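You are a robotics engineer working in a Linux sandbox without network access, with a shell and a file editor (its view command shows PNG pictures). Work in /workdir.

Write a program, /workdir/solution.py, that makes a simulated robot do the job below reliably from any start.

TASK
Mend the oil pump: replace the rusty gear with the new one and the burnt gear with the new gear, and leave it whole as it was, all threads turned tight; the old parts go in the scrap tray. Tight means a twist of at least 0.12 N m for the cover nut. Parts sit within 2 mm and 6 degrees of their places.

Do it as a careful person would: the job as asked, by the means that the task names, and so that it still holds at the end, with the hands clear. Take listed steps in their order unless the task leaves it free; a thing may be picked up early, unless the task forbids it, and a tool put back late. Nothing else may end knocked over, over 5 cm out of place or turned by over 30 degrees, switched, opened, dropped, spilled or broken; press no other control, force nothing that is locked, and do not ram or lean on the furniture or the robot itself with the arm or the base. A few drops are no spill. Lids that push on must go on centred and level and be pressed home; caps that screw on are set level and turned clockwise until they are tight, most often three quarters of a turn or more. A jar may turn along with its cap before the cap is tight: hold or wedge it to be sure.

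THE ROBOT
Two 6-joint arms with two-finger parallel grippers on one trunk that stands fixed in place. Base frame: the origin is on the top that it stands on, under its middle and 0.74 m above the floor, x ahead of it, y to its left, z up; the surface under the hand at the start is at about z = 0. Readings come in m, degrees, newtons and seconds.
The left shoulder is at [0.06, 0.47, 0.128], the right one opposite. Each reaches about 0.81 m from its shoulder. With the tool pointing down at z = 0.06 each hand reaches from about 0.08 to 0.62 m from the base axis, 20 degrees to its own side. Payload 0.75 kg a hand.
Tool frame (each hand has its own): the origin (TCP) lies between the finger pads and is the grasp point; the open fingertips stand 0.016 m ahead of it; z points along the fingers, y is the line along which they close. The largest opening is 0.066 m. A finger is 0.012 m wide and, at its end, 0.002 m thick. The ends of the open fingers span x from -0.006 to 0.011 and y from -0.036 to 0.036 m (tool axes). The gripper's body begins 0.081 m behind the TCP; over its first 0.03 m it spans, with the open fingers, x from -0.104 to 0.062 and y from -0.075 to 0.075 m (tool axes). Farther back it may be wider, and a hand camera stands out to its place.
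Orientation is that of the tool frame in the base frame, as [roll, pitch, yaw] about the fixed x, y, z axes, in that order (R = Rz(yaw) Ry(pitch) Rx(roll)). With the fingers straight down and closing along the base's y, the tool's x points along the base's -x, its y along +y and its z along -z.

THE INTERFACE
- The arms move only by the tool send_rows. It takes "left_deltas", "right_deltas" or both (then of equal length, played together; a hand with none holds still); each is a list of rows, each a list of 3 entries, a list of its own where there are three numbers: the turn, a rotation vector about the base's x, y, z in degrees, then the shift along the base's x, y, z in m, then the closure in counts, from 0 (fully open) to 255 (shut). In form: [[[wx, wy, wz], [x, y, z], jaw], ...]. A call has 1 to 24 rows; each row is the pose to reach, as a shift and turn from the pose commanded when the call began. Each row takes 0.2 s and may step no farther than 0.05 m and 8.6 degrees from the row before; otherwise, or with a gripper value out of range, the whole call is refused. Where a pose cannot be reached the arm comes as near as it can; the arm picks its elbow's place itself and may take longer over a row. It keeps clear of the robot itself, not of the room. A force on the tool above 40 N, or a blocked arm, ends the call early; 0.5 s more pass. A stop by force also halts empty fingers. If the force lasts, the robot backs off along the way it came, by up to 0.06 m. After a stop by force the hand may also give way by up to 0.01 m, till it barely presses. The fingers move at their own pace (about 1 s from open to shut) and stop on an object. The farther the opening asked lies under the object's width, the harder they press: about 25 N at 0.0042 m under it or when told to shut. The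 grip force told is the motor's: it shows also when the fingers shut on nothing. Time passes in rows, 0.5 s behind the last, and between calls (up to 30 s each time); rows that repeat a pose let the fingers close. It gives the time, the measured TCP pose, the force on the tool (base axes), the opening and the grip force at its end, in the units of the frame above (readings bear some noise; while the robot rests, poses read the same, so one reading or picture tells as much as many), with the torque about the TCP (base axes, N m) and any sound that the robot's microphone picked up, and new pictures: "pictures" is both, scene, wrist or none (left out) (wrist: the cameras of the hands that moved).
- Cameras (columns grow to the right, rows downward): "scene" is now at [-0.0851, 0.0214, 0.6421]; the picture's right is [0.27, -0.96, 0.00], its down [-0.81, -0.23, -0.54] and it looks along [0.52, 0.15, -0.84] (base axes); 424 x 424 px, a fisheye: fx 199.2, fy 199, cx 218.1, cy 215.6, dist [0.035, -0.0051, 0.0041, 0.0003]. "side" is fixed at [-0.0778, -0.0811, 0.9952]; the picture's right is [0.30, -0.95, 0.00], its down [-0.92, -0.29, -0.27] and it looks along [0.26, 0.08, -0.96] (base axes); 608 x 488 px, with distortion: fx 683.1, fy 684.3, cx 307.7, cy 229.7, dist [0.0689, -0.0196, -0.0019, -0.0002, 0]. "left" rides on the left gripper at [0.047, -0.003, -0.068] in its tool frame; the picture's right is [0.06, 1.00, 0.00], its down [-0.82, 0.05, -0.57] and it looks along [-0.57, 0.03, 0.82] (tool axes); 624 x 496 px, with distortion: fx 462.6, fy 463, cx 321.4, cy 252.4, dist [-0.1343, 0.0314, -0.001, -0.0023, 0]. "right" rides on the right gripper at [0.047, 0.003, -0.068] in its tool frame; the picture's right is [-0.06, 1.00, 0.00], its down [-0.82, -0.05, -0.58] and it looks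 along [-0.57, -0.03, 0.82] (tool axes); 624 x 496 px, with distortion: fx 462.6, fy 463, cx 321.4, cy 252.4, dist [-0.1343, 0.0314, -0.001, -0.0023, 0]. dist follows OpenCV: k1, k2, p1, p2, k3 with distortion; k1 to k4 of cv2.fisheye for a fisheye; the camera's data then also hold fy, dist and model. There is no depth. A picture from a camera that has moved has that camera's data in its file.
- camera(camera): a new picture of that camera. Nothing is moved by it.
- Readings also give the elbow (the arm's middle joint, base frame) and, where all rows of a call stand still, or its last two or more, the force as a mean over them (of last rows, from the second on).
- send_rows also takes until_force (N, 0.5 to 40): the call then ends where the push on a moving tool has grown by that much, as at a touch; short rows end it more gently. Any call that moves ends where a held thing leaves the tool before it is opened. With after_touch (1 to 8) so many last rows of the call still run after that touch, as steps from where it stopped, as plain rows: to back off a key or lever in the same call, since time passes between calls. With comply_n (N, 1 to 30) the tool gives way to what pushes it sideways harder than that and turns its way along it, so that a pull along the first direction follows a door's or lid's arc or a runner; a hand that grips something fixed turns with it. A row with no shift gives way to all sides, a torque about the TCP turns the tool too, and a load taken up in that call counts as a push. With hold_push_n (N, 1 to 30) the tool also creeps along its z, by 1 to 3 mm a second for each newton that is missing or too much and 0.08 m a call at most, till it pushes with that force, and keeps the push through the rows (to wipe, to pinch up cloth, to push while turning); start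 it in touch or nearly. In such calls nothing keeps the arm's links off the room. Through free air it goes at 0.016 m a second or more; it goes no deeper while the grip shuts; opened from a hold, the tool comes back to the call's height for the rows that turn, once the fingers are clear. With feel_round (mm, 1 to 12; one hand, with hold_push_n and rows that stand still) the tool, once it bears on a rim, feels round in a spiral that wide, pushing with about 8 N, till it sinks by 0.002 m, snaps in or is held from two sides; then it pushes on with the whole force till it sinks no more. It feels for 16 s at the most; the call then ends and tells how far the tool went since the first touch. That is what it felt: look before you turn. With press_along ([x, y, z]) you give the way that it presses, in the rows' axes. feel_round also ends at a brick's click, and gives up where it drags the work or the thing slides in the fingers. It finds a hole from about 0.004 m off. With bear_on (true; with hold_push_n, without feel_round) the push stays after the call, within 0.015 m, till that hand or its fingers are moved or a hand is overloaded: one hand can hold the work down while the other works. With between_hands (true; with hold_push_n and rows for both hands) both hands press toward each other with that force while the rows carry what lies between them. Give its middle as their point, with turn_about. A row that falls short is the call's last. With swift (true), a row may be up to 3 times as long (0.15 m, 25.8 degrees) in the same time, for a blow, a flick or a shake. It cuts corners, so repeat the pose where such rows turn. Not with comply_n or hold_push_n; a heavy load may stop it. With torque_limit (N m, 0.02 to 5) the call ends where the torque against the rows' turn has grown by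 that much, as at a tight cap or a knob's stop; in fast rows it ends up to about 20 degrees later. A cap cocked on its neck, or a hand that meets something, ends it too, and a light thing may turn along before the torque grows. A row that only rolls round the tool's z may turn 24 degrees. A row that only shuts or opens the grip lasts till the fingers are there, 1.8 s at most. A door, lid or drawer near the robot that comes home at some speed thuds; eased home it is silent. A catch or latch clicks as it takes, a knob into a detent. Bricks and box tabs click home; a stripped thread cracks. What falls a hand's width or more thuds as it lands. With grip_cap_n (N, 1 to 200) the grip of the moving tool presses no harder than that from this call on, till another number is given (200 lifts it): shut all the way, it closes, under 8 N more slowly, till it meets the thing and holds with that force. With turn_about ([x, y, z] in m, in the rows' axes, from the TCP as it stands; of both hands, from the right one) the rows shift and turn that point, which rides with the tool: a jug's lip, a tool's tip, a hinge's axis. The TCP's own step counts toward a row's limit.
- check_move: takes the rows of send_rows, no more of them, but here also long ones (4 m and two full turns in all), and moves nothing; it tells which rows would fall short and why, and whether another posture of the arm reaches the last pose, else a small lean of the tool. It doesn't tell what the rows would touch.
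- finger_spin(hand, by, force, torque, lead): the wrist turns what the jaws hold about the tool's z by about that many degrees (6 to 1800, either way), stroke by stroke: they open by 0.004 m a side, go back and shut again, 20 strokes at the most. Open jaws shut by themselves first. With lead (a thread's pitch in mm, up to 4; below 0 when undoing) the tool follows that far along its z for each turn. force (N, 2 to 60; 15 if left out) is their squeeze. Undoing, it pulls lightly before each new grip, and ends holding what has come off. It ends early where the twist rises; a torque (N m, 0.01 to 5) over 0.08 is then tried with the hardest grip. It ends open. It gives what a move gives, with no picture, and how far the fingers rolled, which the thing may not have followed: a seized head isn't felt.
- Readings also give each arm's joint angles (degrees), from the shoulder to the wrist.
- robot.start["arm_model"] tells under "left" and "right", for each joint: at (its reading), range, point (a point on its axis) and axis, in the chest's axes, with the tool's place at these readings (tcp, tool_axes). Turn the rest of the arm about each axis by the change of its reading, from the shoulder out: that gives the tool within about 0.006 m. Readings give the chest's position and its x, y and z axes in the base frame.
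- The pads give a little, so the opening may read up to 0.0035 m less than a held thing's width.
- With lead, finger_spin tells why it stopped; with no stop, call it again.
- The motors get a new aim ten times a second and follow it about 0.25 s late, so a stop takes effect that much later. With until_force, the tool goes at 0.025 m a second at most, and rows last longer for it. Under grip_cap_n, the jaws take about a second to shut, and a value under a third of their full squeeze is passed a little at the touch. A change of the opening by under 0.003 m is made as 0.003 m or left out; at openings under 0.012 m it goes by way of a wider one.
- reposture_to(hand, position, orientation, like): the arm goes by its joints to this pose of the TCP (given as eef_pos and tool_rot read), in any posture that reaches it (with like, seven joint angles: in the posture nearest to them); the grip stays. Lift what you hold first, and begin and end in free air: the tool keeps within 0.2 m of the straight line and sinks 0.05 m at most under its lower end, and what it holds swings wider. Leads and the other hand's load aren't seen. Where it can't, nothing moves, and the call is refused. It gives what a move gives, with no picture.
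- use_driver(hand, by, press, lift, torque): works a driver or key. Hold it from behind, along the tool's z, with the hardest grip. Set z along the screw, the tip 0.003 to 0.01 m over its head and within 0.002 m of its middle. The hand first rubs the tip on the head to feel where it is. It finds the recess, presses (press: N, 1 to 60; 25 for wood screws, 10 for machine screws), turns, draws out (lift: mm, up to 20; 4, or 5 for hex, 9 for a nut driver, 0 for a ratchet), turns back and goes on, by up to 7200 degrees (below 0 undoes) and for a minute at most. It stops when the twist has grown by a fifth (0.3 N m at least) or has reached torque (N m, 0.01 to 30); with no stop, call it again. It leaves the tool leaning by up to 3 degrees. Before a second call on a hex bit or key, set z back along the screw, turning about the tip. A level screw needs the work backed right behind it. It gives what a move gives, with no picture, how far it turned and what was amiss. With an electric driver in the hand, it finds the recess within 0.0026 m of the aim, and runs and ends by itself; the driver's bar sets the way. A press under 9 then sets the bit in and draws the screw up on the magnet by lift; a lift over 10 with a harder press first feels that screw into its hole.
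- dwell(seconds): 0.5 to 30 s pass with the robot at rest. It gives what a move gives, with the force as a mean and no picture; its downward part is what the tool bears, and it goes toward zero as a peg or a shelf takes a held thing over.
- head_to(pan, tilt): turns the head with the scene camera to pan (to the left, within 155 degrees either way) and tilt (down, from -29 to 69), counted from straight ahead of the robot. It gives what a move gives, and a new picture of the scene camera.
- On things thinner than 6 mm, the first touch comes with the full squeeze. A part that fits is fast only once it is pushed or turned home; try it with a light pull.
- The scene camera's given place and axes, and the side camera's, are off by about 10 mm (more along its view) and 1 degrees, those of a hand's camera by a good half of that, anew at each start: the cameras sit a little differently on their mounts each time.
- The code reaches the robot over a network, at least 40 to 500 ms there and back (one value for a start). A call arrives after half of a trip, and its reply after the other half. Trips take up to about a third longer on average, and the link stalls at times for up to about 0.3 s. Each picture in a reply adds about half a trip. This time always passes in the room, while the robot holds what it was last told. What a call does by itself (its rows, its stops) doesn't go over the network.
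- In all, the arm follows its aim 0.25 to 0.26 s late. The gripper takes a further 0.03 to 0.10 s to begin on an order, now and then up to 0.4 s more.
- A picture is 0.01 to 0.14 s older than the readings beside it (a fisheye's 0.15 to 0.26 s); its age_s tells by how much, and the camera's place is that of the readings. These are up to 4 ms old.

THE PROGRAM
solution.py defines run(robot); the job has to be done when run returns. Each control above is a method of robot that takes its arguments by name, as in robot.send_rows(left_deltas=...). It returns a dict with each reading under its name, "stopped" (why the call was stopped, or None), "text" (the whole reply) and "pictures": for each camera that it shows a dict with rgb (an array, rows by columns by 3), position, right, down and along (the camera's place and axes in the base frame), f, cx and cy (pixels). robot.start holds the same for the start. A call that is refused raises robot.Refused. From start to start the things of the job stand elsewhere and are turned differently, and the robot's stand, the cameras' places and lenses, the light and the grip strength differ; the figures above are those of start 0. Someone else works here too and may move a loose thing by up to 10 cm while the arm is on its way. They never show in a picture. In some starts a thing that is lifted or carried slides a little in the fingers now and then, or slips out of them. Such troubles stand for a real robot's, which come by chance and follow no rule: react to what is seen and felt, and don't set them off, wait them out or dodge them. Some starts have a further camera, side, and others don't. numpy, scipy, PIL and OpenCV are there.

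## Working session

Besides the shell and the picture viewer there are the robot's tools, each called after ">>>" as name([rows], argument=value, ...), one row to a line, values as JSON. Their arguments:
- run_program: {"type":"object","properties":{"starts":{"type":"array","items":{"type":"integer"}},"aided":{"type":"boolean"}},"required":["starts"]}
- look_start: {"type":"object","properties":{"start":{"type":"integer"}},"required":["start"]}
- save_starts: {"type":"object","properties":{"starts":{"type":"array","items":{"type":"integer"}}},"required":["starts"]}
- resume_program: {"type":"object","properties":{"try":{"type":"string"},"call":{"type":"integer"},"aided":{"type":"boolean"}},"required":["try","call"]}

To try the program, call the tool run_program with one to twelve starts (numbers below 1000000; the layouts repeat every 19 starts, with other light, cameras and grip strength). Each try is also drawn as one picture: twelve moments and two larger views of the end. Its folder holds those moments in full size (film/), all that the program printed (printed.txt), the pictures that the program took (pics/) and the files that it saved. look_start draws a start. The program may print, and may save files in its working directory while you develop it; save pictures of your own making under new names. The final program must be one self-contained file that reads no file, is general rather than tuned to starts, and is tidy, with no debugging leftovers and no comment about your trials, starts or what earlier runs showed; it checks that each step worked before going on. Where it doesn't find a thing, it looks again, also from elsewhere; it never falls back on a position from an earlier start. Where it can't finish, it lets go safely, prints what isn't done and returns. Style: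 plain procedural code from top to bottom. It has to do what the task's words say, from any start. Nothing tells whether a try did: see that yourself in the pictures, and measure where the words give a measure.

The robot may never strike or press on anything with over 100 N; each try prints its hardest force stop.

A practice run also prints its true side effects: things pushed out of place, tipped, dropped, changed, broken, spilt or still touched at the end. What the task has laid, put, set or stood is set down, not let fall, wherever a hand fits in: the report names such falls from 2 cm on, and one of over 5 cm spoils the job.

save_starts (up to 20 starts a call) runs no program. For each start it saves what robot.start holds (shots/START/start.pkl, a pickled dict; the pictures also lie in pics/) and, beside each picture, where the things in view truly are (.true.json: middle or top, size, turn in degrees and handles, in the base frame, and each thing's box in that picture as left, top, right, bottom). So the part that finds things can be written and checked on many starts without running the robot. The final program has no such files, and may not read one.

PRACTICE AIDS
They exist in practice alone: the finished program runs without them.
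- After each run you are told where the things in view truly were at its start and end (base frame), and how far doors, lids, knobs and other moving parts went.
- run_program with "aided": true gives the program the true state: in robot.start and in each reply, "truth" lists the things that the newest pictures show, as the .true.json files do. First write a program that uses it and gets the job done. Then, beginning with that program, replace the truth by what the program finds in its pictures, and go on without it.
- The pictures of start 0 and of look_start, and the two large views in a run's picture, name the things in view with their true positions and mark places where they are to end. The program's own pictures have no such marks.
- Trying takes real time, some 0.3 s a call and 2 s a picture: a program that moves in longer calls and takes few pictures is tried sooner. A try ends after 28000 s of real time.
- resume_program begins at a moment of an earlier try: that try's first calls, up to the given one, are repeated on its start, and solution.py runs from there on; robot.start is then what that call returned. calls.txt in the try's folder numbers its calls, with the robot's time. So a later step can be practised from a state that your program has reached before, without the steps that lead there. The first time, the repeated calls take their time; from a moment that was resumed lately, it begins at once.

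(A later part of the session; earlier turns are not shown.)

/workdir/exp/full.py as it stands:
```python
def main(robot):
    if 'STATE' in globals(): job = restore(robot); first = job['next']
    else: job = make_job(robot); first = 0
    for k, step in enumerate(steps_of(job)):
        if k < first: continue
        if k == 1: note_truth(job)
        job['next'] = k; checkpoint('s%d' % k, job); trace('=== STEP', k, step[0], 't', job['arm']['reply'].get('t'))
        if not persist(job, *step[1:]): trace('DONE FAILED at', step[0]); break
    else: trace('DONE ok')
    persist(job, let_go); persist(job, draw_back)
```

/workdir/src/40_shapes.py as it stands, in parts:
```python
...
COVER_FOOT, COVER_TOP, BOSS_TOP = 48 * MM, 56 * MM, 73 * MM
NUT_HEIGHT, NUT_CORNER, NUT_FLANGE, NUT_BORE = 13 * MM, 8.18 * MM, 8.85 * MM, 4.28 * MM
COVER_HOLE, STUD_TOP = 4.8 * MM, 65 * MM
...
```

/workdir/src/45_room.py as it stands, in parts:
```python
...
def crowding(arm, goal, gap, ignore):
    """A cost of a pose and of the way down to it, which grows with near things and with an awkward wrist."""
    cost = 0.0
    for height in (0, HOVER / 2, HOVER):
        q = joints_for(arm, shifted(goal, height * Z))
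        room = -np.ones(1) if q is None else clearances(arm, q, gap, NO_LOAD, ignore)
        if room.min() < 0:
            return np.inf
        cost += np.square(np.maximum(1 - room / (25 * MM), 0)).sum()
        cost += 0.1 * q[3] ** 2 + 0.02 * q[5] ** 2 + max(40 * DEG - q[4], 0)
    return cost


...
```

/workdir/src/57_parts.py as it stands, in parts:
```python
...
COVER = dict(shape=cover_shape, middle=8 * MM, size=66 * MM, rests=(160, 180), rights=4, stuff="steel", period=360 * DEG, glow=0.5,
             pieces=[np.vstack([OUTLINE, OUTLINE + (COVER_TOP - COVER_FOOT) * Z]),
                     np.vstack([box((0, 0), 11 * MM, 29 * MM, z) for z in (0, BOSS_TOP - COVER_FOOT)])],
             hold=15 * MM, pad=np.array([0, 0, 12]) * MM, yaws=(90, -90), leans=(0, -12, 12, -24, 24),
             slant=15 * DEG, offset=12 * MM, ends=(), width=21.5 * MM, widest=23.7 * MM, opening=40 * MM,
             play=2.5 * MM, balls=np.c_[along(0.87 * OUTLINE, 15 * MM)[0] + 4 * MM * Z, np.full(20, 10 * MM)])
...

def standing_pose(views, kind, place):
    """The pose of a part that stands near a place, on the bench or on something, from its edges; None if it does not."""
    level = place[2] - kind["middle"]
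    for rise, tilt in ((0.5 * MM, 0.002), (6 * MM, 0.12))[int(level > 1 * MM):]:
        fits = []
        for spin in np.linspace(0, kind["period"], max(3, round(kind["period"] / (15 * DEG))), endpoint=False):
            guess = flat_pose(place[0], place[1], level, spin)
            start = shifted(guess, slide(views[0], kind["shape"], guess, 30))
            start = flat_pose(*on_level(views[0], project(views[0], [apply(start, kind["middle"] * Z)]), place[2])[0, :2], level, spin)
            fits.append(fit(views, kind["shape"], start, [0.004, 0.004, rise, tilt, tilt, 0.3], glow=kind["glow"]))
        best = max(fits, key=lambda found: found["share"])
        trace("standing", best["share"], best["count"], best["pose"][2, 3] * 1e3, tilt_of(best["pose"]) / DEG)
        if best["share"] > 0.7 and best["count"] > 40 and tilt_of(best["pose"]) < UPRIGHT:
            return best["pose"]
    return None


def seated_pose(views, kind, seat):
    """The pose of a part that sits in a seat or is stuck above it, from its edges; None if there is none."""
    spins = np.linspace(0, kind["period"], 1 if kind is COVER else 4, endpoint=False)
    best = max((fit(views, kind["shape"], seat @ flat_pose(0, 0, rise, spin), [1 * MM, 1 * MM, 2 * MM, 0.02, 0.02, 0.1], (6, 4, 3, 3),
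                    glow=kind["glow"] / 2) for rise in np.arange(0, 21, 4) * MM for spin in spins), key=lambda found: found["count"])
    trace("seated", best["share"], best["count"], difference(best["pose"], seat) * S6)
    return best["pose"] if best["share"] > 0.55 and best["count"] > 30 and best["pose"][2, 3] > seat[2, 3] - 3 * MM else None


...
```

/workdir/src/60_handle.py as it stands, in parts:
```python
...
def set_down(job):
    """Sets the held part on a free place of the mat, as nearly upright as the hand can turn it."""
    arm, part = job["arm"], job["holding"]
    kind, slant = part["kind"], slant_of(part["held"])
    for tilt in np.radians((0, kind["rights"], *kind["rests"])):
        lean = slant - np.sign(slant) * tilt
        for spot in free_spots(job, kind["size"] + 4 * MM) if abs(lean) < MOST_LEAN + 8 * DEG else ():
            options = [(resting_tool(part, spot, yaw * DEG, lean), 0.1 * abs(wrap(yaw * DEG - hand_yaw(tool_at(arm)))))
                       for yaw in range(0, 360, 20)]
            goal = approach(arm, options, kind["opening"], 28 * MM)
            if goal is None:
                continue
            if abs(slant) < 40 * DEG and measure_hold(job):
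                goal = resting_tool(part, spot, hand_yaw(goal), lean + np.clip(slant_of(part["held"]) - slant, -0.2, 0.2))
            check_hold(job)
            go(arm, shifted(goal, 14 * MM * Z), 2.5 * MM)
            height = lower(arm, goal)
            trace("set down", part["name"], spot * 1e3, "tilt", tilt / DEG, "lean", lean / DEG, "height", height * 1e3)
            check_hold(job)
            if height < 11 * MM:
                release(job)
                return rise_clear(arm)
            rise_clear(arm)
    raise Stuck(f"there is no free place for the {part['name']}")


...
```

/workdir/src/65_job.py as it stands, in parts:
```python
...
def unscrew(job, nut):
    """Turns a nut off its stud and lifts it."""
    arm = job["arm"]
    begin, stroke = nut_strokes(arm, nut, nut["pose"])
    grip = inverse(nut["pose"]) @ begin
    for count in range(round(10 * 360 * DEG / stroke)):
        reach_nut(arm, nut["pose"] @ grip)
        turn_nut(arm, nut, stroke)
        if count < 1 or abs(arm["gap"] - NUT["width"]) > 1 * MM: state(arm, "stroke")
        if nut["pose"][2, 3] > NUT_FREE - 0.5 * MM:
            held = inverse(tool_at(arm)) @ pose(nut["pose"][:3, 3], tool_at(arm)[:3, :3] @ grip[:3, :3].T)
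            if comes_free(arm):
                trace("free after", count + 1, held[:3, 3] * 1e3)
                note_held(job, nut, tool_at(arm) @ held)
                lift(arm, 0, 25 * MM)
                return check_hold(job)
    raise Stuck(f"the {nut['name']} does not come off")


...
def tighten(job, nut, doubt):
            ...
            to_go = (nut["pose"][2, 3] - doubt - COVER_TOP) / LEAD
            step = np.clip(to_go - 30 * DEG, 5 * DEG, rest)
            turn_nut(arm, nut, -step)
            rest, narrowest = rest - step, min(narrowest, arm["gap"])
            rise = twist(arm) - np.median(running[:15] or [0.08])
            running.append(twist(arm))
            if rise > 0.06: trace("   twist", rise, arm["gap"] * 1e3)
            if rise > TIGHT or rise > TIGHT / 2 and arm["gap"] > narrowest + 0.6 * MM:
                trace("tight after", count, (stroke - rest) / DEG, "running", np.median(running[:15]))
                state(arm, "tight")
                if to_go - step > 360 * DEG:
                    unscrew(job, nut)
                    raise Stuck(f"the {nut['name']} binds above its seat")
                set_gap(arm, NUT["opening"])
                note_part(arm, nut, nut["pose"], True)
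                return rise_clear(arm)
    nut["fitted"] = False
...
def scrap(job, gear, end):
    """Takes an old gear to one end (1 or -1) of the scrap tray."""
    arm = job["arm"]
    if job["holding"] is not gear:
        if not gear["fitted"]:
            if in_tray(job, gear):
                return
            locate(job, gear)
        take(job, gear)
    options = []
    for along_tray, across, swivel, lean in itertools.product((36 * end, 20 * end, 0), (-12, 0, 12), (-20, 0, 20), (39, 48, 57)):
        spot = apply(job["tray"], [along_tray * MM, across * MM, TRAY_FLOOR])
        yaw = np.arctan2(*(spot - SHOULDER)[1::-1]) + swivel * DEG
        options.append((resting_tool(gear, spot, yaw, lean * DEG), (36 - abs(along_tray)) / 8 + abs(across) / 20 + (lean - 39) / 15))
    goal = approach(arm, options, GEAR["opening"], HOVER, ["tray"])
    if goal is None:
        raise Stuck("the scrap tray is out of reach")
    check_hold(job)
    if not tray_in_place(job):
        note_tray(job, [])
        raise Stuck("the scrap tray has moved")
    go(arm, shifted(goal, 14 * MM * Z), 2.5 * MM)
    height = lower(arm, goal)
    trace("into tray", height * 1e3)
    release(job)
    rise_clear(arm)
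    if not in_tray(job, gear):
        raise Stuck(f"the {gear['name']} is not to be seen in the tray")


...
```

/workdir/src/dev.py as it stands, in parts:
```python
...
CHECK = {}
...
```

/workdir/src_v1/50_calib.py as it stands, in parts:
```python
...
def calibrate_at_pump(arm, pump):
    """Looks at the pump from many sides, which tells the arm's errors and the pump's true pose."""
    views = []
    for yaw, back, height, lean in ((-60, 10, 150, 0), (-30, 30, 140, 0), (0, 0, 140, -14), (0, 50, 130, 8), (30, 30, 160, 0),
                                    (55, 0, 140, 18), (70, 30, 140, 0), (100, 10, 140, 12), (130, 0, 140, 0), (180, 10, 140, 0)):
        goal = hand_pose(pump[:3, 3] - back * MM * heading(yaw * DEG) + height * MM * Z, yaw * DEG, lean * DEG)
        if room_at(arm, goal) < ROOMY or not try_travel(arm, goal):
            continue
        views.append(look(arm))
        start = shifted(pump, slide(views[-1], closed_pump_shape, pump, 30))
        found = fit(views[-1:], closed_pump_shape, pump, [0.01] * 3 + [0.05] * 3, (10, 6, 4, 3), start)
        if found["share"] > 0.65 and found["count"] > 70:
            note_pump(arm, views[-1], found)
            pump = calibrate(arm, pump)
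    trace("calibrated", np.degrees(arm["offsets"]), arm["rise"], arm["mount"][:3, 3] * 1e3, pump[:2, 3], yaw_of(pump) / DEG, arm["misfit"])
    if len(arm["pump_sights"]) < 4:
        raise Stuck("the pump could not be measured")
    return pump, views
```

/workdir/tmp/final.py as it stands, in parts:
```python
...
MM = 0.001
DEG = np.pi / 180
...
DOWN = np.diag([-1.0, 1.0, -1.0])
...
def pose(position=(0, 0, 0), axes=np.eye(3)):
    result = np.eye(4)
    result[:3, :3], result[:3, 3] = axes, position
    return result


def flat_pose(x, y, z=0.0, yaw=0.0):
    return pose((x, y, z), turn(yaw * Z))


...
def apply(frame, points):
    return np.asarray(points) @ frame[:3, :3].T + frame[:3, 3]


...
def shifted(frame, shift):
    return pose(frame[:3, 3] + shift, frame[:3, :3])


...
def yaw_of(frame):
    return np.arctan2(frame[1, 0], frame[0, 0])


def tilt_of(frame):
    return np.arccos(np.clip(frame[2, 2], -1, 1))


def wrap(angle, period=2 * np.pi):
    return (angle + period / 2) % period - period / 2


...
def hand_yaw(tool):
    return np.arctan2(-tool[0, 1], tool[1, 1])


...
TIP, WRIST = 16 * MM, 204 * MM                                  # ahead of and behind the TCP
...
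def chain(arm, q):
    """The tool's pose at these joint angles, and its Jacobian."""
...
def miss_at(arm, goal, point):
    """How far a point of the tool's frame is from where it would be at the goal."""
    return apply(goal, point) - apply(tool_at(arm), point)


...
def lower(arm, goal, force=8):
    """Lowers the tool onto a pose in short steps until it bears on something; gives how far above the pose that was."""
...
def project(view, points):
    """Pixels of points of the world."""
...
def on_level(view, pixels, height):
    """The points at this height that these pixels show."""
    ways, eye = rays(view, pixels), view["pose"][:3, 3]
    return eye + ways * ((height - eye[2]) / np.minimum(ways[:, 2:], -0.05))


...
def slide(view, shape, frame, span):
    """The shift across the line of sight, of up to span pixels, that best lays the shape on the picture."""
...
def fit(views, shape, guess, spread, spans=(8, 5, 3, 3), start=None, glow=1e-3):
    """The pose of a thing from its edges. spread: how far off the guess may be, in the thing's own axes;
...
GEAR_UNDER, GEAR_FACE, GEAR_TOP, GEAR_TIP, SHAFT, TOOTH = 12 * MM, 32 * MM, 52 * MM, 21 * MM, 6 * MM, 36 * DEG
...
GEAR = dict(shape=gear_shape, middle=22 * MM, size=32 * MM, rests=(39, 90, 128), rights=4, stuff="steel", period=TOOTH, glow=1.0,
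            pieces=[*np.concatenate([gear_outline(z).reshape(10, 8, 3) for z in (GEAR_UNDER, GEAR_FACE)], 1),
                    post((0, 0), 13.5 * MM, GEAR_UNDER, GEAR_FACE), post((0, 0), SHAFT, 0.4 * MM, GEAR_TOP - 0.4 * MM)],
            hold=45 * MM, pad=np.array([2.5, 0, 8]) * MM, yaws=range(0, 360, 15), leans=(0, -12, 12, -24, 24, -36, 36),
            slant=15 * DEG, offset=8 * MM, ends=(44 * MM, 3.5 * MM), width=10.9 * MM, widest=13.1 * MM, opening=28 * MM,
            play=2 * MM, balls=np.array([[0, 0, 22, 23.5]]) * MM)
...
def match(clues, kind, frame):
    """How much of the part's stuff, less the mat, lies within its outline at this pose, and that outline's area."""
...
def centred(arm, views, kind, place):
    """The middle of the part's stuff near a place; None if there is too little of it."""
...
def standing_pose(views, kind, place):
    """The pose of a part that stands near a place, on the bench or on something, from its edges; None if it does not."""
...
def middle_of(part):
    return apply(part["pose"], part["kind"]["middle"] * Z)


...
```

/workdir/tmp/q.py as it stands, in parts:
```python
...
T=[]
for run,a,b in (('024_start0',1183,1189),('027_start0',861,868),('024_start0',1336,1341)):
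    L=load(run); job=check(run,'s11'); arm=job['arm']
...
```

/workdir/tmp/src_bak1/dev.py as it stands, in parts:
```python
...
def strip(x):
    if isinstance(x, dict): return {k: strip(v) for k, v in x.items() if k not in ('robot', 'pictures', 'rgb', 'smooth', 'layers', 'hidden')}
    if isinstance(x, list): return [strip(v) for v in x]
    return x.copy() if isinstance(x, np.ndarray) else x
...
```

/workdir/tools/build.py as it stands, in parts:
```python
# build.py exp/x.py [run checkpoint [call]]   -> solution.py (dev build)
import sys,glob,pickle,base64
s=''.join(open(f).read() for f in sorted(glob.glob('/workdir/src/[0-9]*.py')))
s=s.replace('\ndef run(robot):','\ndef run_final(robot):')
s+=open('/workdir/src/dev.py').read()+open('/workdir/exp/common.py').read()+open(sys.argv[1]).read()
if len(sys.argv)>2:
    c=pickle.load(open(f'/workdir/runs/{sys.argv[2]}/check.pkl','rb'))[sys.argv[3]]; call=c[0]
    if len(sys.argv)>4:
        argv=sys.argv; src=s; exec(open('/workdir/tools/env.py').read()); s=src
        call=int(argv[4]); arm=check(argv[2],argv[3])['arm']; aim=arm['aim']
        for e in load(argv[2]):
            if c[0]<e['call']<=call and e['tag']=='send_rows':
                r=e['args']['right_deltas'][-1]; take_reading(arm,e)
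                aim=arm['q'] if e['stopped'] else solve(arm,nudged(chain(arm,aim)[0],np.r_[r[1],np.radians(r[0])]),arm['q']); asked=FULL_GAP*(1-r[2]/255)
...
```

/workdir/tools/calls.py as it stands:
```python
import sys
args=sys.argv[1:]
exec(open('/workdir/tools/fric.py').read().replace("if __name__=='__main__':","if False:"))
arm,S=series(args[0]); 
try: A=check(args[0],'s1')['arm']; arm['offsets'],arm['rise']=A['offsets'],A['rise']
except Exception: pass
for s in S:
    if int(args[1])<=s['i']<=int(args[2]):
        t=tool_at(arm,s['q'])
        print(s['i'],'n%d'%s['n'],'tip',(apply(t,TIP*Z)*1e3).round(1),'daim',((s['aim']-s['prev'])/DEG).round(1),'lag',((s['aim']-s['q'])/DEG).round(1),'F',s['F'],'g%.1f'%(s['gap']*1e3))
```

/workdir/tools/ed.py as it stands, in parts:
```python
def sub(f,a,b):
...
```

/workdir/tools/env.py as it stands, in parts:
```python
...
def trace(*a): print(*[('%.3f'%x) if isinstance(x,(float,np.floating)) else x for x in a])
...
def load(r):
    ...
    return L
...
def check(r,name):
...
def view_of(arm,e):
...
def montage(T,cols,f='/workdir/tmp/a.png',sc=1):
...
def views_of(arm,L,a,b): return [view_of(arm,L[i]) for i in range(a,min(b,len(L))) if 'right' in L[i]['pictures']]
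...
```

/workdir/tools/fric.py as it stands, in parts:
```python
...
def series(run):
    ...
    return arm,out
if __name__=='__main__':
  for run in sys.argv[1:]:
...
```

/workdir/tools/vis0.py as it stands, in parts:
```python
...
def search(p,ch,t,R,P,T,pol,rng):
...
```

```bash
cd /workdir && cat > tmp/t.py <<'E'
import sys
exec(open('/workdir/tools/fric.py').read().replace("if __name__=='__main__':","if False:"))
for run in ['028_start1','028_start13','028_start10','024_start0']:
    arm,S=series(run); rows=[]
    for s in S:
        t=chain(arm,s['q'])[0]; w=np.linalg.norm(apply(t,-WRIST*Z)-arm['points'][1]); ta=chain(arm,s['aim'])[0]; wa=np.linalg.norm(apply(ta,-WRIST*Z)-arm['points'][1])
        rows.append((w,s['q'][2]/DEG,(s['aim']-s['q'])[2]/DEG,(s['aim']-s['q'])[1]/DEG,(wa-w)*1e3))
    R_=np.array(rows); print(run)
    for a,b in zip([.3,.4,.5,.54,.56,.57,.58,.585,.59,.595],[.4,.5,.54,.56,.57,.58,.585,.59,.595,.62]):
        m=(R_[:,0]>a)&(R_[:,0]<=b)
        if m.sum(): print('  w<%.3f n%d q2 %.0f'%(b,m.sum(),R_[m,1].mean()),'elbow lag',np.percentile(R_[m,2],[0,50,100]).round(1),'sh',np.percentile(R_[m,3],[0,50,100]).round(1),'dw',np.percentile(R_[m,4],[0,50,100]).round(1))
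E
python tmp/t.py
```

```text
028_start1
  w<0.400 n103 q2 118 elbow lag [-1.8 -0.5  0.4] sh [-1.9 -0.5  0.4] dw [-1.5  1.9  7.7]
  w<0.500 n225 q2 88 elbow lag [-1.9 -0.5  0.6] sh [-1.9 -0.9  0.5] dw [-2.   1.5  6.3]
  w<0.540 n57 q2 70 elbow lag [-1.6 -0.8  0.5] sh [-2.2 -1.4  0.4] dw [-1.4  1.9  4. ]
  w<0.560 n124 q2 60 elbow lag [-2.1 -0.9  0.2] sh [-2.7 -1.2  0.3] dw [-0.5  1.9  4.4]
  w<0.570 n241 q2 55 elbow lag [-2.  -0.8  0.5] sh [-2.5 -1.1  0.4] dw [-1.2  1.5  3.5]
  w<0.580 n45 q2 49 elbow lag [-2.2 -1.2 -0.1] sh [-2.1 -0.8  0.1] dw [0.1 2.  3.6]
  w<0.585 n164 q2 43 elbow lag [-2.3 -0.7  0.3] sh [-2.1 -1.1  0.1] dw [-0.4  0.9  3.3]
  w<0.590 n72 q2 41 elbow lag [-2.2 -0.6  0.5] sh [-2.1 -1.2  0. ] dw [-0.8  0.8  2.7]
  w<0.595 n14 q2 34 elbow lag [-6.1 -2.2 -0.9] sh [-2.  -0.6  1.7] dw [1.1 2.  5.1]
  w<0.620 n5 q2 31 elbow lag [-5.2 -2.1 -1. ] sh [-0.4  0.2  0.6] dw [1.  2.1 2.5]
028_start13
  w<0.400 n248 q2 119 elbow lag [-1.4 -0.4  0.4] sh [-1.7 -0.5  0.6] dw [-1.7  1.5  6.2]
  w<0.500 n622 q2 93 elbow lag [-1.6 -0.4  0.7] sh [-2.2 -0.8  0.8] dw [-2.4  1.4  5.7]
  w<0.560 n19 q2 62 elbow lag [-1.3 -0.7 -0.4] sh [-2.4 -0.4  0.2] dw [0.9 1.6 2.8]
  w<0.585 n5 q2 43 elbow lag [-1.5 -1.  -0.8] sh [-1.1 -0.9 -0.3] dw [1.2 1.4 2.1]
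  w<0.590 n1 q2 42 elbow lag [-0.3 -0.3 -0.3] sh [-0.5 -0.5 -0.5] dw [0.4 0.4 0.4]
028_start10
  w<0.400 n156 q2 120 elbow lag [-1.4 -0.2  0.5] sh [-1.8 -0.7  0.3] dw [-2.5  0.9  5.7]
  w<0.500 n645 q2 91 elbow lag [-1.6 -0.4  0.6] sh [-2.6 -1.   0.5] dw [-2.4  1.3  4.9]
  w<0.540 n73 q2 76 elbow lag [-1.4 -0.2  1. ] sh [-2.6 -0.8 -0. ] dw [-2.9  0.4  4.1]
  w<0.560 n11 q2 63 elbow lag [-1.2 -0.2  0.6] sh [-2.4 -1.2 -0.7] dw [-1.5  0.5  2.9]
  w<0.585 n10 q2 41 elbow lag [-1.7  0.1  0.7] sh [-2.4 -1.2 -0.4] dw [-0.9 -0.1  2.2]
  w<0.590 n4 q2 38 elbow lag [-0.6 -0.2  0.5] sh [-2.2 -1.5 -0.9] dw [-0.8  0.1  0.7]
  w<0.595 n2 q2 34 elbow lag [-0.   0.1  0.1] sh [-3.  -2.1 -1.2] dw [-0.2 -0.1 -0. ]
024_start0
  w<0.400 n289 q2 120 elbow lag [-1.5 -0.1  1.1] sh [-2.5 -1.   1.4] dw [-4.7  0.5  6.2]
  w<0.500 n323 q2 92 elbow lag [-1.9 -0.1  2.5] sh [-2.6 -0.9  1.5] dw [-8.4  0.2  6.1]
  w<0.540 n270 q2 72 elbow lag [-2.2 -0.2  1.9] sh [-3.  -1.6  0.2] dw [-4.8  0.5  5.3]
  w<0.560 n530 q2 62 elbow lag [-1.8 -0.1  3.4] sh [-3.  -1.4  0. ] dw [-7.8  0.1  4. ]
  w<0.570 n25 q2 54 elbow lag [-2.5 -0.4  1.8] sh [-2.8 -0.9  0.2] dw [-3.5  0.7  4.9]
  w<0.580 n10 q2 45 elbow lag [-0.3  0.5  3.4] sh [-3.2 -2.4 -1.4] dw [-6.3 -0.8  0.5]
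  w<0.585 n2 q2 40 elbow lag [0.6 0.6 0.6] sh [-1.8 -1.8 -1.8] dw [-0.9 -0.9 -0.9]
  w<0.590 n1 q2 39 elbow lag [-0.1 -0.1 -0.1] sh [-3.2 -3.2 -3.2] dw [0.1 0.1 0.1]
```

```bash
cd /workdir && cat > tools/aud.py <<'E'
import re,sys
args=sys.argv[1:]
exec(open('/workdir/tools/env.py').read())
for run in args[1:]:
    L=load(run); T=open(f'/workdir/runs/{run}/trace.txt').read().split('\n'); o=[]
    for k,l in enumerate(T):
        m=re.match(r'\[\d+\|(\d+)\] AUDIT held (.*) at \[(.*)\] err \[(.*)\]',l)
        if m and m[2].startswith(args[0]):
            at=np.array(m[3].split(),float); err=np.array(m[4].split(),float); e=L[int(m[1])]
            R=Rotation.from_euler('xyz',e['right_tool_rot'],True).as_matrix()
            if at[2]>75 and 'on stud' not in T[k+1]: o.append('%s yaw%4.0f tool %s F%s'%(err,hand_yaw(R)/DEG,(R.T@err).round(1),np.round(e['right_ft_force'][:2]).astype(int)))
    print(run,' | '.join(o))
E
python tools/aud.py nut 028_start13 028_start3 028_start4 028_start10 028_start16 028_start1 024_start8 024_start0
```

```text
028_start13 [ 0.3 -0.8  1.6] yaw 124 tool [ 0.9  0.2 -1.5] F[-1 -7] | [-0.2 -0.2  0.4] yaw 124 tool [ 0.1  0.3 -0.4] F[-1 -2] | [ 0.3 -0.4  0.7] yaw 124 tool [ 0.5 -0.  -0.7] F[0 0]
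028_start3 [-0.1 -0.4  1.6] yaw 122 tool [ 0.4  0.2 -1.6] F[-1 -7] | [ 0.7 -0.5  1.9] yaw 123 tool [ 0.9 -0.4 -1.8] F[-1 -5] | [ 0.4 -0.7  0.8] yaw 123 tool [ 0.8  0.  -0.8] F[-2 -6]
028_start4 [ 0.6 -0.8  1.9] yaw 117 tool [ 1.  -0.1 -1.9] F[-2 -7] | [ 0.2 -1.1  1.6] yaw 118 tool [ 1.1  0.3 -1.6] F[-1 -2] | [ 0.9 -0.3  1.4] yaw 118 tool [ 0.7 -0.6 -1.4] F[-3 -8] | [ 0.7 -0.5  2.1] yaw 117 tool [ 0.8 -0.4 -2.1] F[-3 -5] | [ 0.3 -1.1  1. ] yaw 118 tool [ 1.1  0.3 -1. ] F[-3 -6]
028_start10 [ 0.5 -0.3  0.9] yaw 119 tool [ 0.5 -0.3 -0.9] F[-2 -8] | [ 0.2 -0.7  1. ] yaw 119 tool [ 0.7  0.2 -1. ] F[-2 -5] | [0.9 0.5 1.2] yaw 119 tool [ 0.  -1.  -1.2] F[-4 -6]
028_start16 [-0.3 -0.5  1.6] yaw 121 tool [ 0.3  0.5 -1.6] F[-2 -6] | [ 0.4 -0.3  0.7] yaw 121 tool [ 0.5 -0.2 -0.7] F[-1 -5] | [ 0.9 -0.8  1.4] yaw 121 tool [ 1.2 -0.4 -1.4] F[-3 -6] | [ 0.5 -1.1  0.9] yaw 121 tool [ 1.2  0.1 -0.9] F[-2 -4]
028_start1 [ 0.3 -0.3  1.4] yaw 123 tool [ 0.4 -0.1 -1.4] F[-2 -7] | [-0.1  0.3  0.5] yaw 122 tool [-0.3 -0.1 -0.5] F[-2 -7] | [ 0.  -0.   0.9] yaw 122 tool [-0.   0.  -0.9] F[ -4 -11]
024_start8 [-0.1 -0.5  1.5] yaw 120 tool [ 0.5  0.4 -1.5] F[-2 -7] | [ 0.6 -0.9  1.3] yaw 121 tool [ 1.1 -0.  -1.2] F[-2 -6] | [ 0.5 -0.3  1.1] yaw 120 tool [ 0.6 -0.3 -1.1] F[-2 -6]
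024_start0 [ 0.4 -0.5  0.5] yaw 121 tool [ 0.6 -0.1 -0.5] F[-3 -7] | [ 1.2 -0.9  1.1] yaw 121 tool [ 1.4 -0.6 -1.1] F[-3 -6] | [ 0.8 -0.3  1.3] yaw 120 tool [ 0.7 -0.5 -1.3] F[-6 -9]
```

```bash
cd /workdir && for k in new cover; do python tools/aud.py $k 028_start13 028_start3 028_start4 028_start10 028_start16 028_start1 024_start8 024_start0 | sed 's/F\[[^]]*\]//g'; done; grep -h "AUDIT located" runs/028_*/trace.txt | sed 's/.*located//' | awk '{printf "%s;", $0} END{print ""}' | sed 's/at \[[^]]*\]//g; s/tilt [0-9/]*//g' | cut -c1-2000
```

```text
028_start13 [ 0.3 -0.4 -0.7] yaw -33 tool [-0.4 -0.2  0.7]  | [-0.  -0.1 -0.5] yaw  49 tool [ 0.1 -0.   0.5] 
028_start3 [-0.1 -0.3  0.6] yaw 121 tool [ 0.2  0.2 -0.6]  | [ 0.5 -0.2 -0.7] yaw  66 tool [-0.  -0.5  0.7] 
028_start4 [-0.1  0.4 -0.8] yaw 110 tool [-0.4 -0.   0.8]  | [ 0.6  0.5 -1. ] yaw  49 tool [-0.8 -0.1  1. ] 
028_start10 [-0.3  0.3 -0.1] yaw 108 tool [-0.4  0.2  0. ]  | [ 0.4  0.2 -0.5] yaw  61 tool [-0.4 -0.3  0.5] 
028_start16 [0.  0.5 0.1] yaw 114 tool [-0.5 -0.2 -0.1]  | [-0.   0.3 -0. ] yaw  59 tool [-0.3  0.2 -0. ] 
028_start1 [ 0.4 -0.4 -0.3] yaw -42 tool [-0.6 -0.   0.3]  | [-0.5 -0.   0.2] yaw  58 tool [ 0.3  0.4 -0.2] 
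024_start8 
024_start0 
028_start13 [-0.   0.4  0. ] yaw  94 tool [-0.4 -0.  -0. ] 
028_start3 [ 0.5 -0.3  0.1] yaw  93 tool [ 0.3 -0.5 -0.1] 
028_start4 [-0.4 -0.2  1. ] yaw  88 tool [ 0.2  0.4 -1. ] 
028_start10 [0.6 0.7 0.4] yaw  89 tool [-0.7 -0.6 -0.4] 
028_start16 [0.8 0.4 0.6] yaw  91 tool [-0.4 -0.8 -0.6] 
028_start1 [0.4 0.2 0.9] yaw  92 tool [-0.2 -0.4 -0.9]  | [ 0.  -0.1  0.7] yaw  93 tool [ 0.1  0.  -0.7] 
024_start8 [0.6 0.2 0.8] yaw  91 tool [-0.1 -0.6 -0.8] 
024_start0 [-0.1 -0.1  0.4] yaw  91 tool [ 0.1  0.1 -0.4]  | [0.2 0.5 1.1] yaw  91 tool [-0.5 -0.2 -1.1] 
 new gear 1  err [-0.1 0.8 -0.1] ; new gear 2  err [-0.5 0.4 0.6] ; cover  err [-1. 0.9 1.7] ; nut 1  err [-0.6 -0. 0.3] ; nut 2  err [-0.9 -0.3 0.4] ; nut 3  err [-0.8 -0. 0.2] ; new gear 1  err [1.8 1.1 0.9] ; new gear 2  err [-0.4 -0.7 0.7] ; cover  err [ 0.8 -0.9 0.6] ; nut 1  err [0.3 0.2 1.2] ; nut 2  err [-0.1 -0.5 0.3] ; nut 3  err [1.1 0.1 0.3] ; new gear 1  err [-0.6 0.2 0.2] ; new gear 2  err [-0.9 0.2 0.3] ; new gear 2  err [ 0.6 -0.3 -0.9] ; new gear 2  err [-0.2 -0.1 0.5] ; cover  err [-0.3 0.4 1.8] ; nut 1  err [-0.6 0.5 1.6] ; nut 2  err [-0.2 0.2 1.2] ; nut 3  err [-0.9 0.4 0.7] ; new gear 1  err [0.6 0.1 0.4] ; new gear 2  err [-0. -0.1 -0.3] ; cover  err [-0.1 -0.6 0.4] ; nut 1  err [ 0.5 -0.2 0.3] ; nut 2  err [0.7 0. 0.9] ; nut 3  err [0.3 0.1 0.8] ; nut 3  err [-0.2 -0. 0.8] ; new gear 1  err [-0.3 0.5 0. ] ; new gear 2  err [-0.5 -0.2 -0.7] ; cover  err [-0.1 0.7 1.7] ; nut 1  err [-0.2 1.1 -0.2] ; nut 2  err [-0.5 1.1 0.3] ; nut 3  err [-0.4 0.7 0. ] ; new gear 1  err [-0.3 0.1 0.7] ; new gear 2  err [-0.4 -0.8 0.4] ; cover  err [-0.7 0.9 1.3] ; nut 1  err [-0.4 0. 0.9] ; nut 1  err [0.2 0.7 0.1] ; nut 1  err [-0.7 -0.2 1.6] ; nut 2  err [0.2 0.2 0.3] ; nut 3  err [-0.9 0.5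 0.8] ;
```

```bash
cd /workdir && cat > tmp/t.py <<'E'
import re,sys
exec(open('/workdir/tools/env.py').read())
def trace(*a): pass
data=[]
for run in '028_start13 028_start3 028_start4 028_start10 028_start16 028_start1'.split():
    L=load(run); T=open(f'/workdir/runs/{run}/trace.txt').read().split('\n'); job=check(run,'s11'); arm=job['arm']
    for k,l in enumerate(T):
        m=re.match(r'\[\d+\|(\d+)\] AUDIT held (nut.*) at \[(.*)\] err \[(.*)\]',l)
        if m:
            at=np.array(m[3].split(),float)*MM; err=np.array(m[4].split(),float)*MM
            if 'on stud' in T[k+1]: continue
            v=view_of(arm,L[int(m[1])]); data.append((v,at,at+err))
for sc,sb,h in ((8.18,4.28,13),(8.08,4.22,13),(8.08,4.28,13),(8.08,4.15,13),(8.08,4.22,13.5)):
    NUT_CORNER,NUT_BORE,NUT_FLANGE,NUT_HEIGHT=sc*MM,sb*MM,8.85*sc/8.18*MM,h*MM; E=[];Sh=[];G=[]
    for v,at,tr in data:
        R=v['tool'][:3,:3]@DOWN; g=pose(at-R[:,2]*6.5*MM,R)
        f=fit([v],nut_shape,g,[2*MM,2*MM,2*MM,.04,.04,.1],(10,6,4,3,3),glow=.15)
        E.append(v['tool'][:3,:3].T@(tr-apply(f['pose'],6.5*MM*Z))*1e3); Sh.append(f['share']); G.append(f['grown'])
    print(sc,sb,h,np.median(E,0),np.std(E,0),np.mean(Sh),np.mean(G),len(E))
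E
python tmp/t.py
```

```text
8.18 4.28 13 [ 0.71  0.08 -1.38] [0.4  0.48 0.46] 0.9227085381041511 0.04792380866676028 61
8.08 4.22 13 [ 0.33  0.04 -0.61] [0.4  0.47 0.44] 0.9204134468505811 0.06293102131135898 61
8.08 4.28 13 [ 0.32  0.05 -0.72] [0.39 0.47 0.43] 0.9321768198595018 0.042607786388506305 61
8.08 4.15 13 [ 0.3   0.06 -0.71] [0.42 0.48 0.45] 0.8791253894916842 0.0650178644327739 61
8.08 4.22 13.5 [ 0.58  0.08 -1.53] [0.42 0.48 0.45] 0.9161095209760116 0.05278848684121049 61
```

```bash
cd /workdir && sed -i 's/13 \* MM, 8.18 \* MM, 8.85 \* MM, 4.28 \* MM/13 * MM, 8.03 * MM, 8.7 * MM, 4.27 * MM/' src/40_shapes.py && grep -n "^NUT_HEIGHT" src/40_shapes.py && cat > tmp/t.py <<'E'
exec(open('/workdir/tools/env.py').read())
run='028_start10'; L=load(run); job=check(run,'s9'); arm=job['arm']
V=views_of(arm,L,544,558)+views_of(arm,L,599,605)
g=flat_pose(.0654,-.1209,0,0)
print(job['lumps'])
T=[]
for v in V:
    c=project(v,apply(g,.025*Z)).astype(int); im=np.pad(v['rgb'],((150,150),(150,150),(0,0)))
    T.append(im[c[1]+20:c[1]+280,c[0]+20:c[0]+280])
montage(T,3,sc=1.5)
E
python tmp/t.py
```

```text
7:NUT_HEIGHT, NUT_CORNER, NUT_FLANGE, NUT_BORE = 13 * MM, 8.03 * MM, 8.7 * MM, 4.27 * MM
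{'lump 1': array([ 0.06, -0.12,  0.  ])}
```

View /workdir/tmp/a.png

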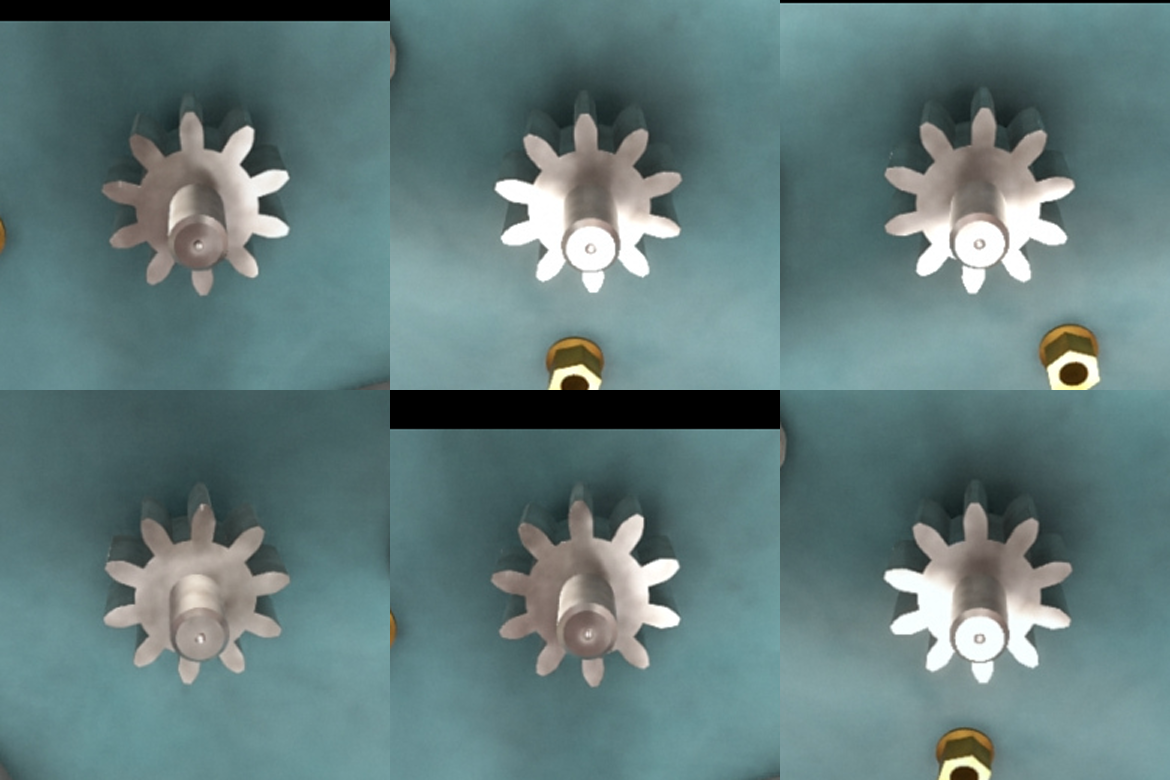

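```bash
cd /workdir && cat > tmp/t.py <<'E'
exec(open('/workdir/tools/env.py').read())
run='028_start10'; L=load(run); job=check(run,'s9'); arm=job['arm']
V=views_of(arm,L,544,558)+views_of(arm,L,599,605)
for v in V:
    f=standing_pose([v],GEAR,np.array([.064,-.12,.022])); print(None if f is None else (f[:3,3]*1e3,wrap(yaw_of(f),TOOTH)/DEG),'hand yaw',hand_yaw(v['tool'])/DEG,v['q']/DEG)
print(arm['offsets']/DEG,arm['misfit'],apply(job['fix'],[.063,-.12,0]))
E
python tmp/t.py
```

```text
standing 0.966 144 0.427 0.018
(array([  65.19, -120.34,    0.43]), np.float64(-17.087938471185634)) hand yaw 89.92828326108244 [ 89.43  -0.03 112.61  -0.33  67.88   0.51]
standing 1.000 148 0.379 0.016
(array([  65.35, -120.42,    0.38]), np.float64(-17.00123040539296)) hand yaw 19.125642580582536 [ 91.9    1.88 111.05  -0.05  68.11  73.67]
standing 1.000 149 0.396 0.008
(array([  65.22, -120.57,    0.4 ]), np.float64(-17.070570766847048)) hand yaw -10.176691288561232 [ 90.95   3.05 109.53  -0.03  68.05 102.02]
standing 0.966 144 0.243 0.009
(array([  65.14, -120.34,    0.24]), np.float64(-17.069228420320734)) hand yaw 169.93419901683237 [ 86.64   2.46 109.84  -0.9   67.92 -82.06]
standing 0.953 143 0.474 0.023
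(array([  65.42, -120.57,    0.47]), np.float64(-17.122310014751843)) hand yaw 89.8293385093434 [ 89.64   0.26 112.01  -0.33  67.89   0.82]
standing 1.000 146 0.387 0.011
(array([  65.13, -120.37,    0.39]), np.float64(-17.0469371777714)) hand yaw 19.52613243706325 [ 91.99   2.2  110.71  -0.4   68.14  73.5 ]
[ 0.    0.08  0.09  0.52 -0.96 -1.12] 0.6681546026649055 [ 0.07 -0.12  0.  ]
```

```bash
cd /workdir && cat > tmp/t.py <<'E'
exec(open('/workdir/tools/env.py').read())
run='028_start10'; L=load(run); job=check(run,'s9'); arm=job['arm']
V=views_of(arm,L,544,558)+views_of(arm,L,599,605)
p=job['lumps']['lump 1']+.022*Z; print(p*1e3)
views=V[:2]; place=centred(arm,views,GEAR,p); print(place*1e3); kind=GEAR; level=0
for spin in np.linspace(0, kind["period"], 3, endpoint=False):
    guess = flat_pose(place[0], place[1], level, spin)
    start = shifted(guess, slide(views[0], kind["shape"], guess, 30))
    start = flat_pose(*on_level(views[0], project(views[0], [apply(start, kind["middle"] * Z)]), place[2])[0, :2], level, spin)
    f=fit(views, kind["shape"], start, [0.004, 0.004, .0005, .002,.002, 0.3], glow=kind["glow"])
    print(spin/DEG,start[:3,3]*1e3,f['share'],f['pose'][:3,3]*1e3,yaw_of(f['pose'])/DEG)
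E
python tmp/t.py
```

```text
[  62.45 -118.36   22.  ]
[  67.51 -118.6    22.  ]
0.0 [  65.44 -120.46    0.  ] 0.3939393939393939 [  65.21 -120.43    0.68] 0.9732411791353349
12.0 [  66.27 -117.52    0.  ] 0.28378378378378377 [  65.59 -117.73    0.25] 10.622353898845628
24.0 [  64.06 -122.01    0.  ] 0.35353535353535354 [  64.58 -121.44    0.06] 23.287285297482402
```

```bash
cd /workdir && cat > tmp/e1.py <<'E'
exec(open('/workdir/tools/ed.py').read())
sub('57_parts.py','''def standing_pose(views, kind, place):''','''def spins_of(kind):
    """Turns about a part's axis, close enough together for a fit to find any turn between them."""
    return np.linspace(0, kind["period"], int(kind["period"] * kind["size"] / (3.5 * MM)) + 1, endpoint=False)


def standing_pose(views, kind, place):''')
sub('57_parts.py','''        for spin in np.linspace(0, kind["period"], max(3, round(kind["period"] / (15 * DEG))), endpoint=False):
''','''        for spin in spins_of(kind):
''')
sub('57_parts.py','''    spins = np.linspace(0, kind["period"], 1 if kind is COVER else 4, endpoint=False)
''','''    spins = [0.0] if kind is COVER else spins_of(kind)
''')
sub('45_room.py','''        cost += 0.1 * q[3] ** 2 + 0.02 * q[5] ** 2 + max(40 * DEG - q[4], 0)
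''','''        cost += 0.1 * q[3] ** 2 + 0.02 * q[5] ** 2 + max(40 * DEG - q[4], 0) + 8 * max(46 * DEG - q[2], 0)
''')
sub('45_room.py','which grows with near things and with an awkward wrist','which grows with near things, an awkward wrist and a straight elbow')
sub('65_job.py','''    height = lower(arm, goal)
    trace("into tray", height * 1e3)
''','''    lower(arm, goal)
    trace("into tray", -miss_at(arm, goal, 0 * Z)[2] * 1e3, arm["q"][2] / DEG, (180 - tilt_of(goal) / DEG))
''')
E
python tmp/e1.py; cat > tmp/t.py <<'E'
exec(open('/workdir/tools/env.py').read())
import time
run='028_start10'; L=load(run); job=check(run,'s9'); arm=job['arm']
V=views_of(arm,L,544,558); t=time.time()
standing_pose(V[:2],GEAR,np.array([67.51,-118.6,22])*MM); print(time.time()-t)
T=open(f'runs/{run}/trace.txt').read().split('\n'); import re
i=[int(re.match(r'\[\d+\|(\d+)',l)[1]) for l in T if 'located cover' in l][0]
job=check(run,'s10'); V=views_of(job['arm'],L,i-8,i+1)[-2:]; t=time.time()
standing_pose(V,COVER,middle_of(job['cover'])); print(time.time()-t)
E
python tmp/t.py; tools/tr.sh 028_start1 700 780 "LAG" | cut -c1-150
```

```text
standing 0.983 291 0.765 0.026
0.28263258934020996
standing 0.939 262 -0.135 0.012
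4.0574212074279785
[701] gripped cover tip [ 33.17 -157.41 9.99] yaw 60.1 tilt 0.2 gap 21.7 30.300 F [0.1, -0.1, 0.2] Mz -0.040 None
[703] hold cover 0.922 59 [-0.05 0.03 0.18 0.5 -0.5 0.08] 21.700
[703] AUDIT held cover at [ 38.58 -162.27 37.37] err [-0.4 0.8 1.6] tilt 1/0
[703] held well? [0.67 0.16 0.78] 0.483
[707] hold cover 0.908 59 [ 0.04 0.01 -0.01 0.08 -0.05 -0. ] 21.700
[707] AUDIT held cover at [234.17 26.89 100.13] err [0.4 0.2 0.9] tilt 1/1
[707] held well? [0.72 0.19 0.78] 0.578
[726] pinpoint 10 [-0.31 0.23 0.73]
[728] lower 16.408 [ -0.56 0.87 -18.62] [-4.6, -9.8, -3.3]
[729] lower 13.408 [ -0.85 -1.25 -18.5 ] [0.8, 0.6, 4.1]
[730] lower 10.408 [ -0.88 -1.01 -18.29] [0.7, 2.8, 12.6]
[731] lower 7.408 [ -0.87 -1.04 -18.18] [-0.1, 1.2, 14.0]
[732] inserted cover 18.180
[736] hold cover 0.922 59 [ 0.08 0.02 -0.03 0.02 0.14 -0.05] 21.700
[736] AUDIT held cover at [236.54 28.15 99.26] err [ 0. -0.1 0.7] tilt 0/1
[736] held well? [0.76 0.21 0.75] 0.540
[763] pinpoint 16 [-0.32 -0.26 0.19]
[765] lower 15.762 [ 0.45 0.69 -18.14] [-3.5, -7.4, -2.1]
[766] lower 12.762 [ 0.12 -0.25 -15.73] [-0.2, 2.4, 0.4]
[767] lower 9.762 [ 0.12 -0.07 -12.03] [0.7, 1.2, 0.3]
[768] lower 6.762 [-0.31 0.82 -7.04] [1.0, 3.1, -0.4]
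[769] lower 3.762 [ 0.12 0.92 -6.33] [0.2, 2.2, 0.9]
[770] lower 0.762 [-0.08 0.68 -4.13] [1.1, 1.4, -0.1]
[771] lower -2.238 [ 0.12 0.46 -1.13] [0.2, 0.9, 0.7]
[772] lower -5.238 [-0.11 0.12 0.28] [0.9, 2.0, 7.7]
[773] lower -8.238 [-0.2 -0.17 0.3 ] [1.0, 3.3, 14.1]
[774] lower -11.238 [-0.22 -0.3 0.4 ] [0.6, 0.3, 15.0]
[775] inserted cover -0.404
```

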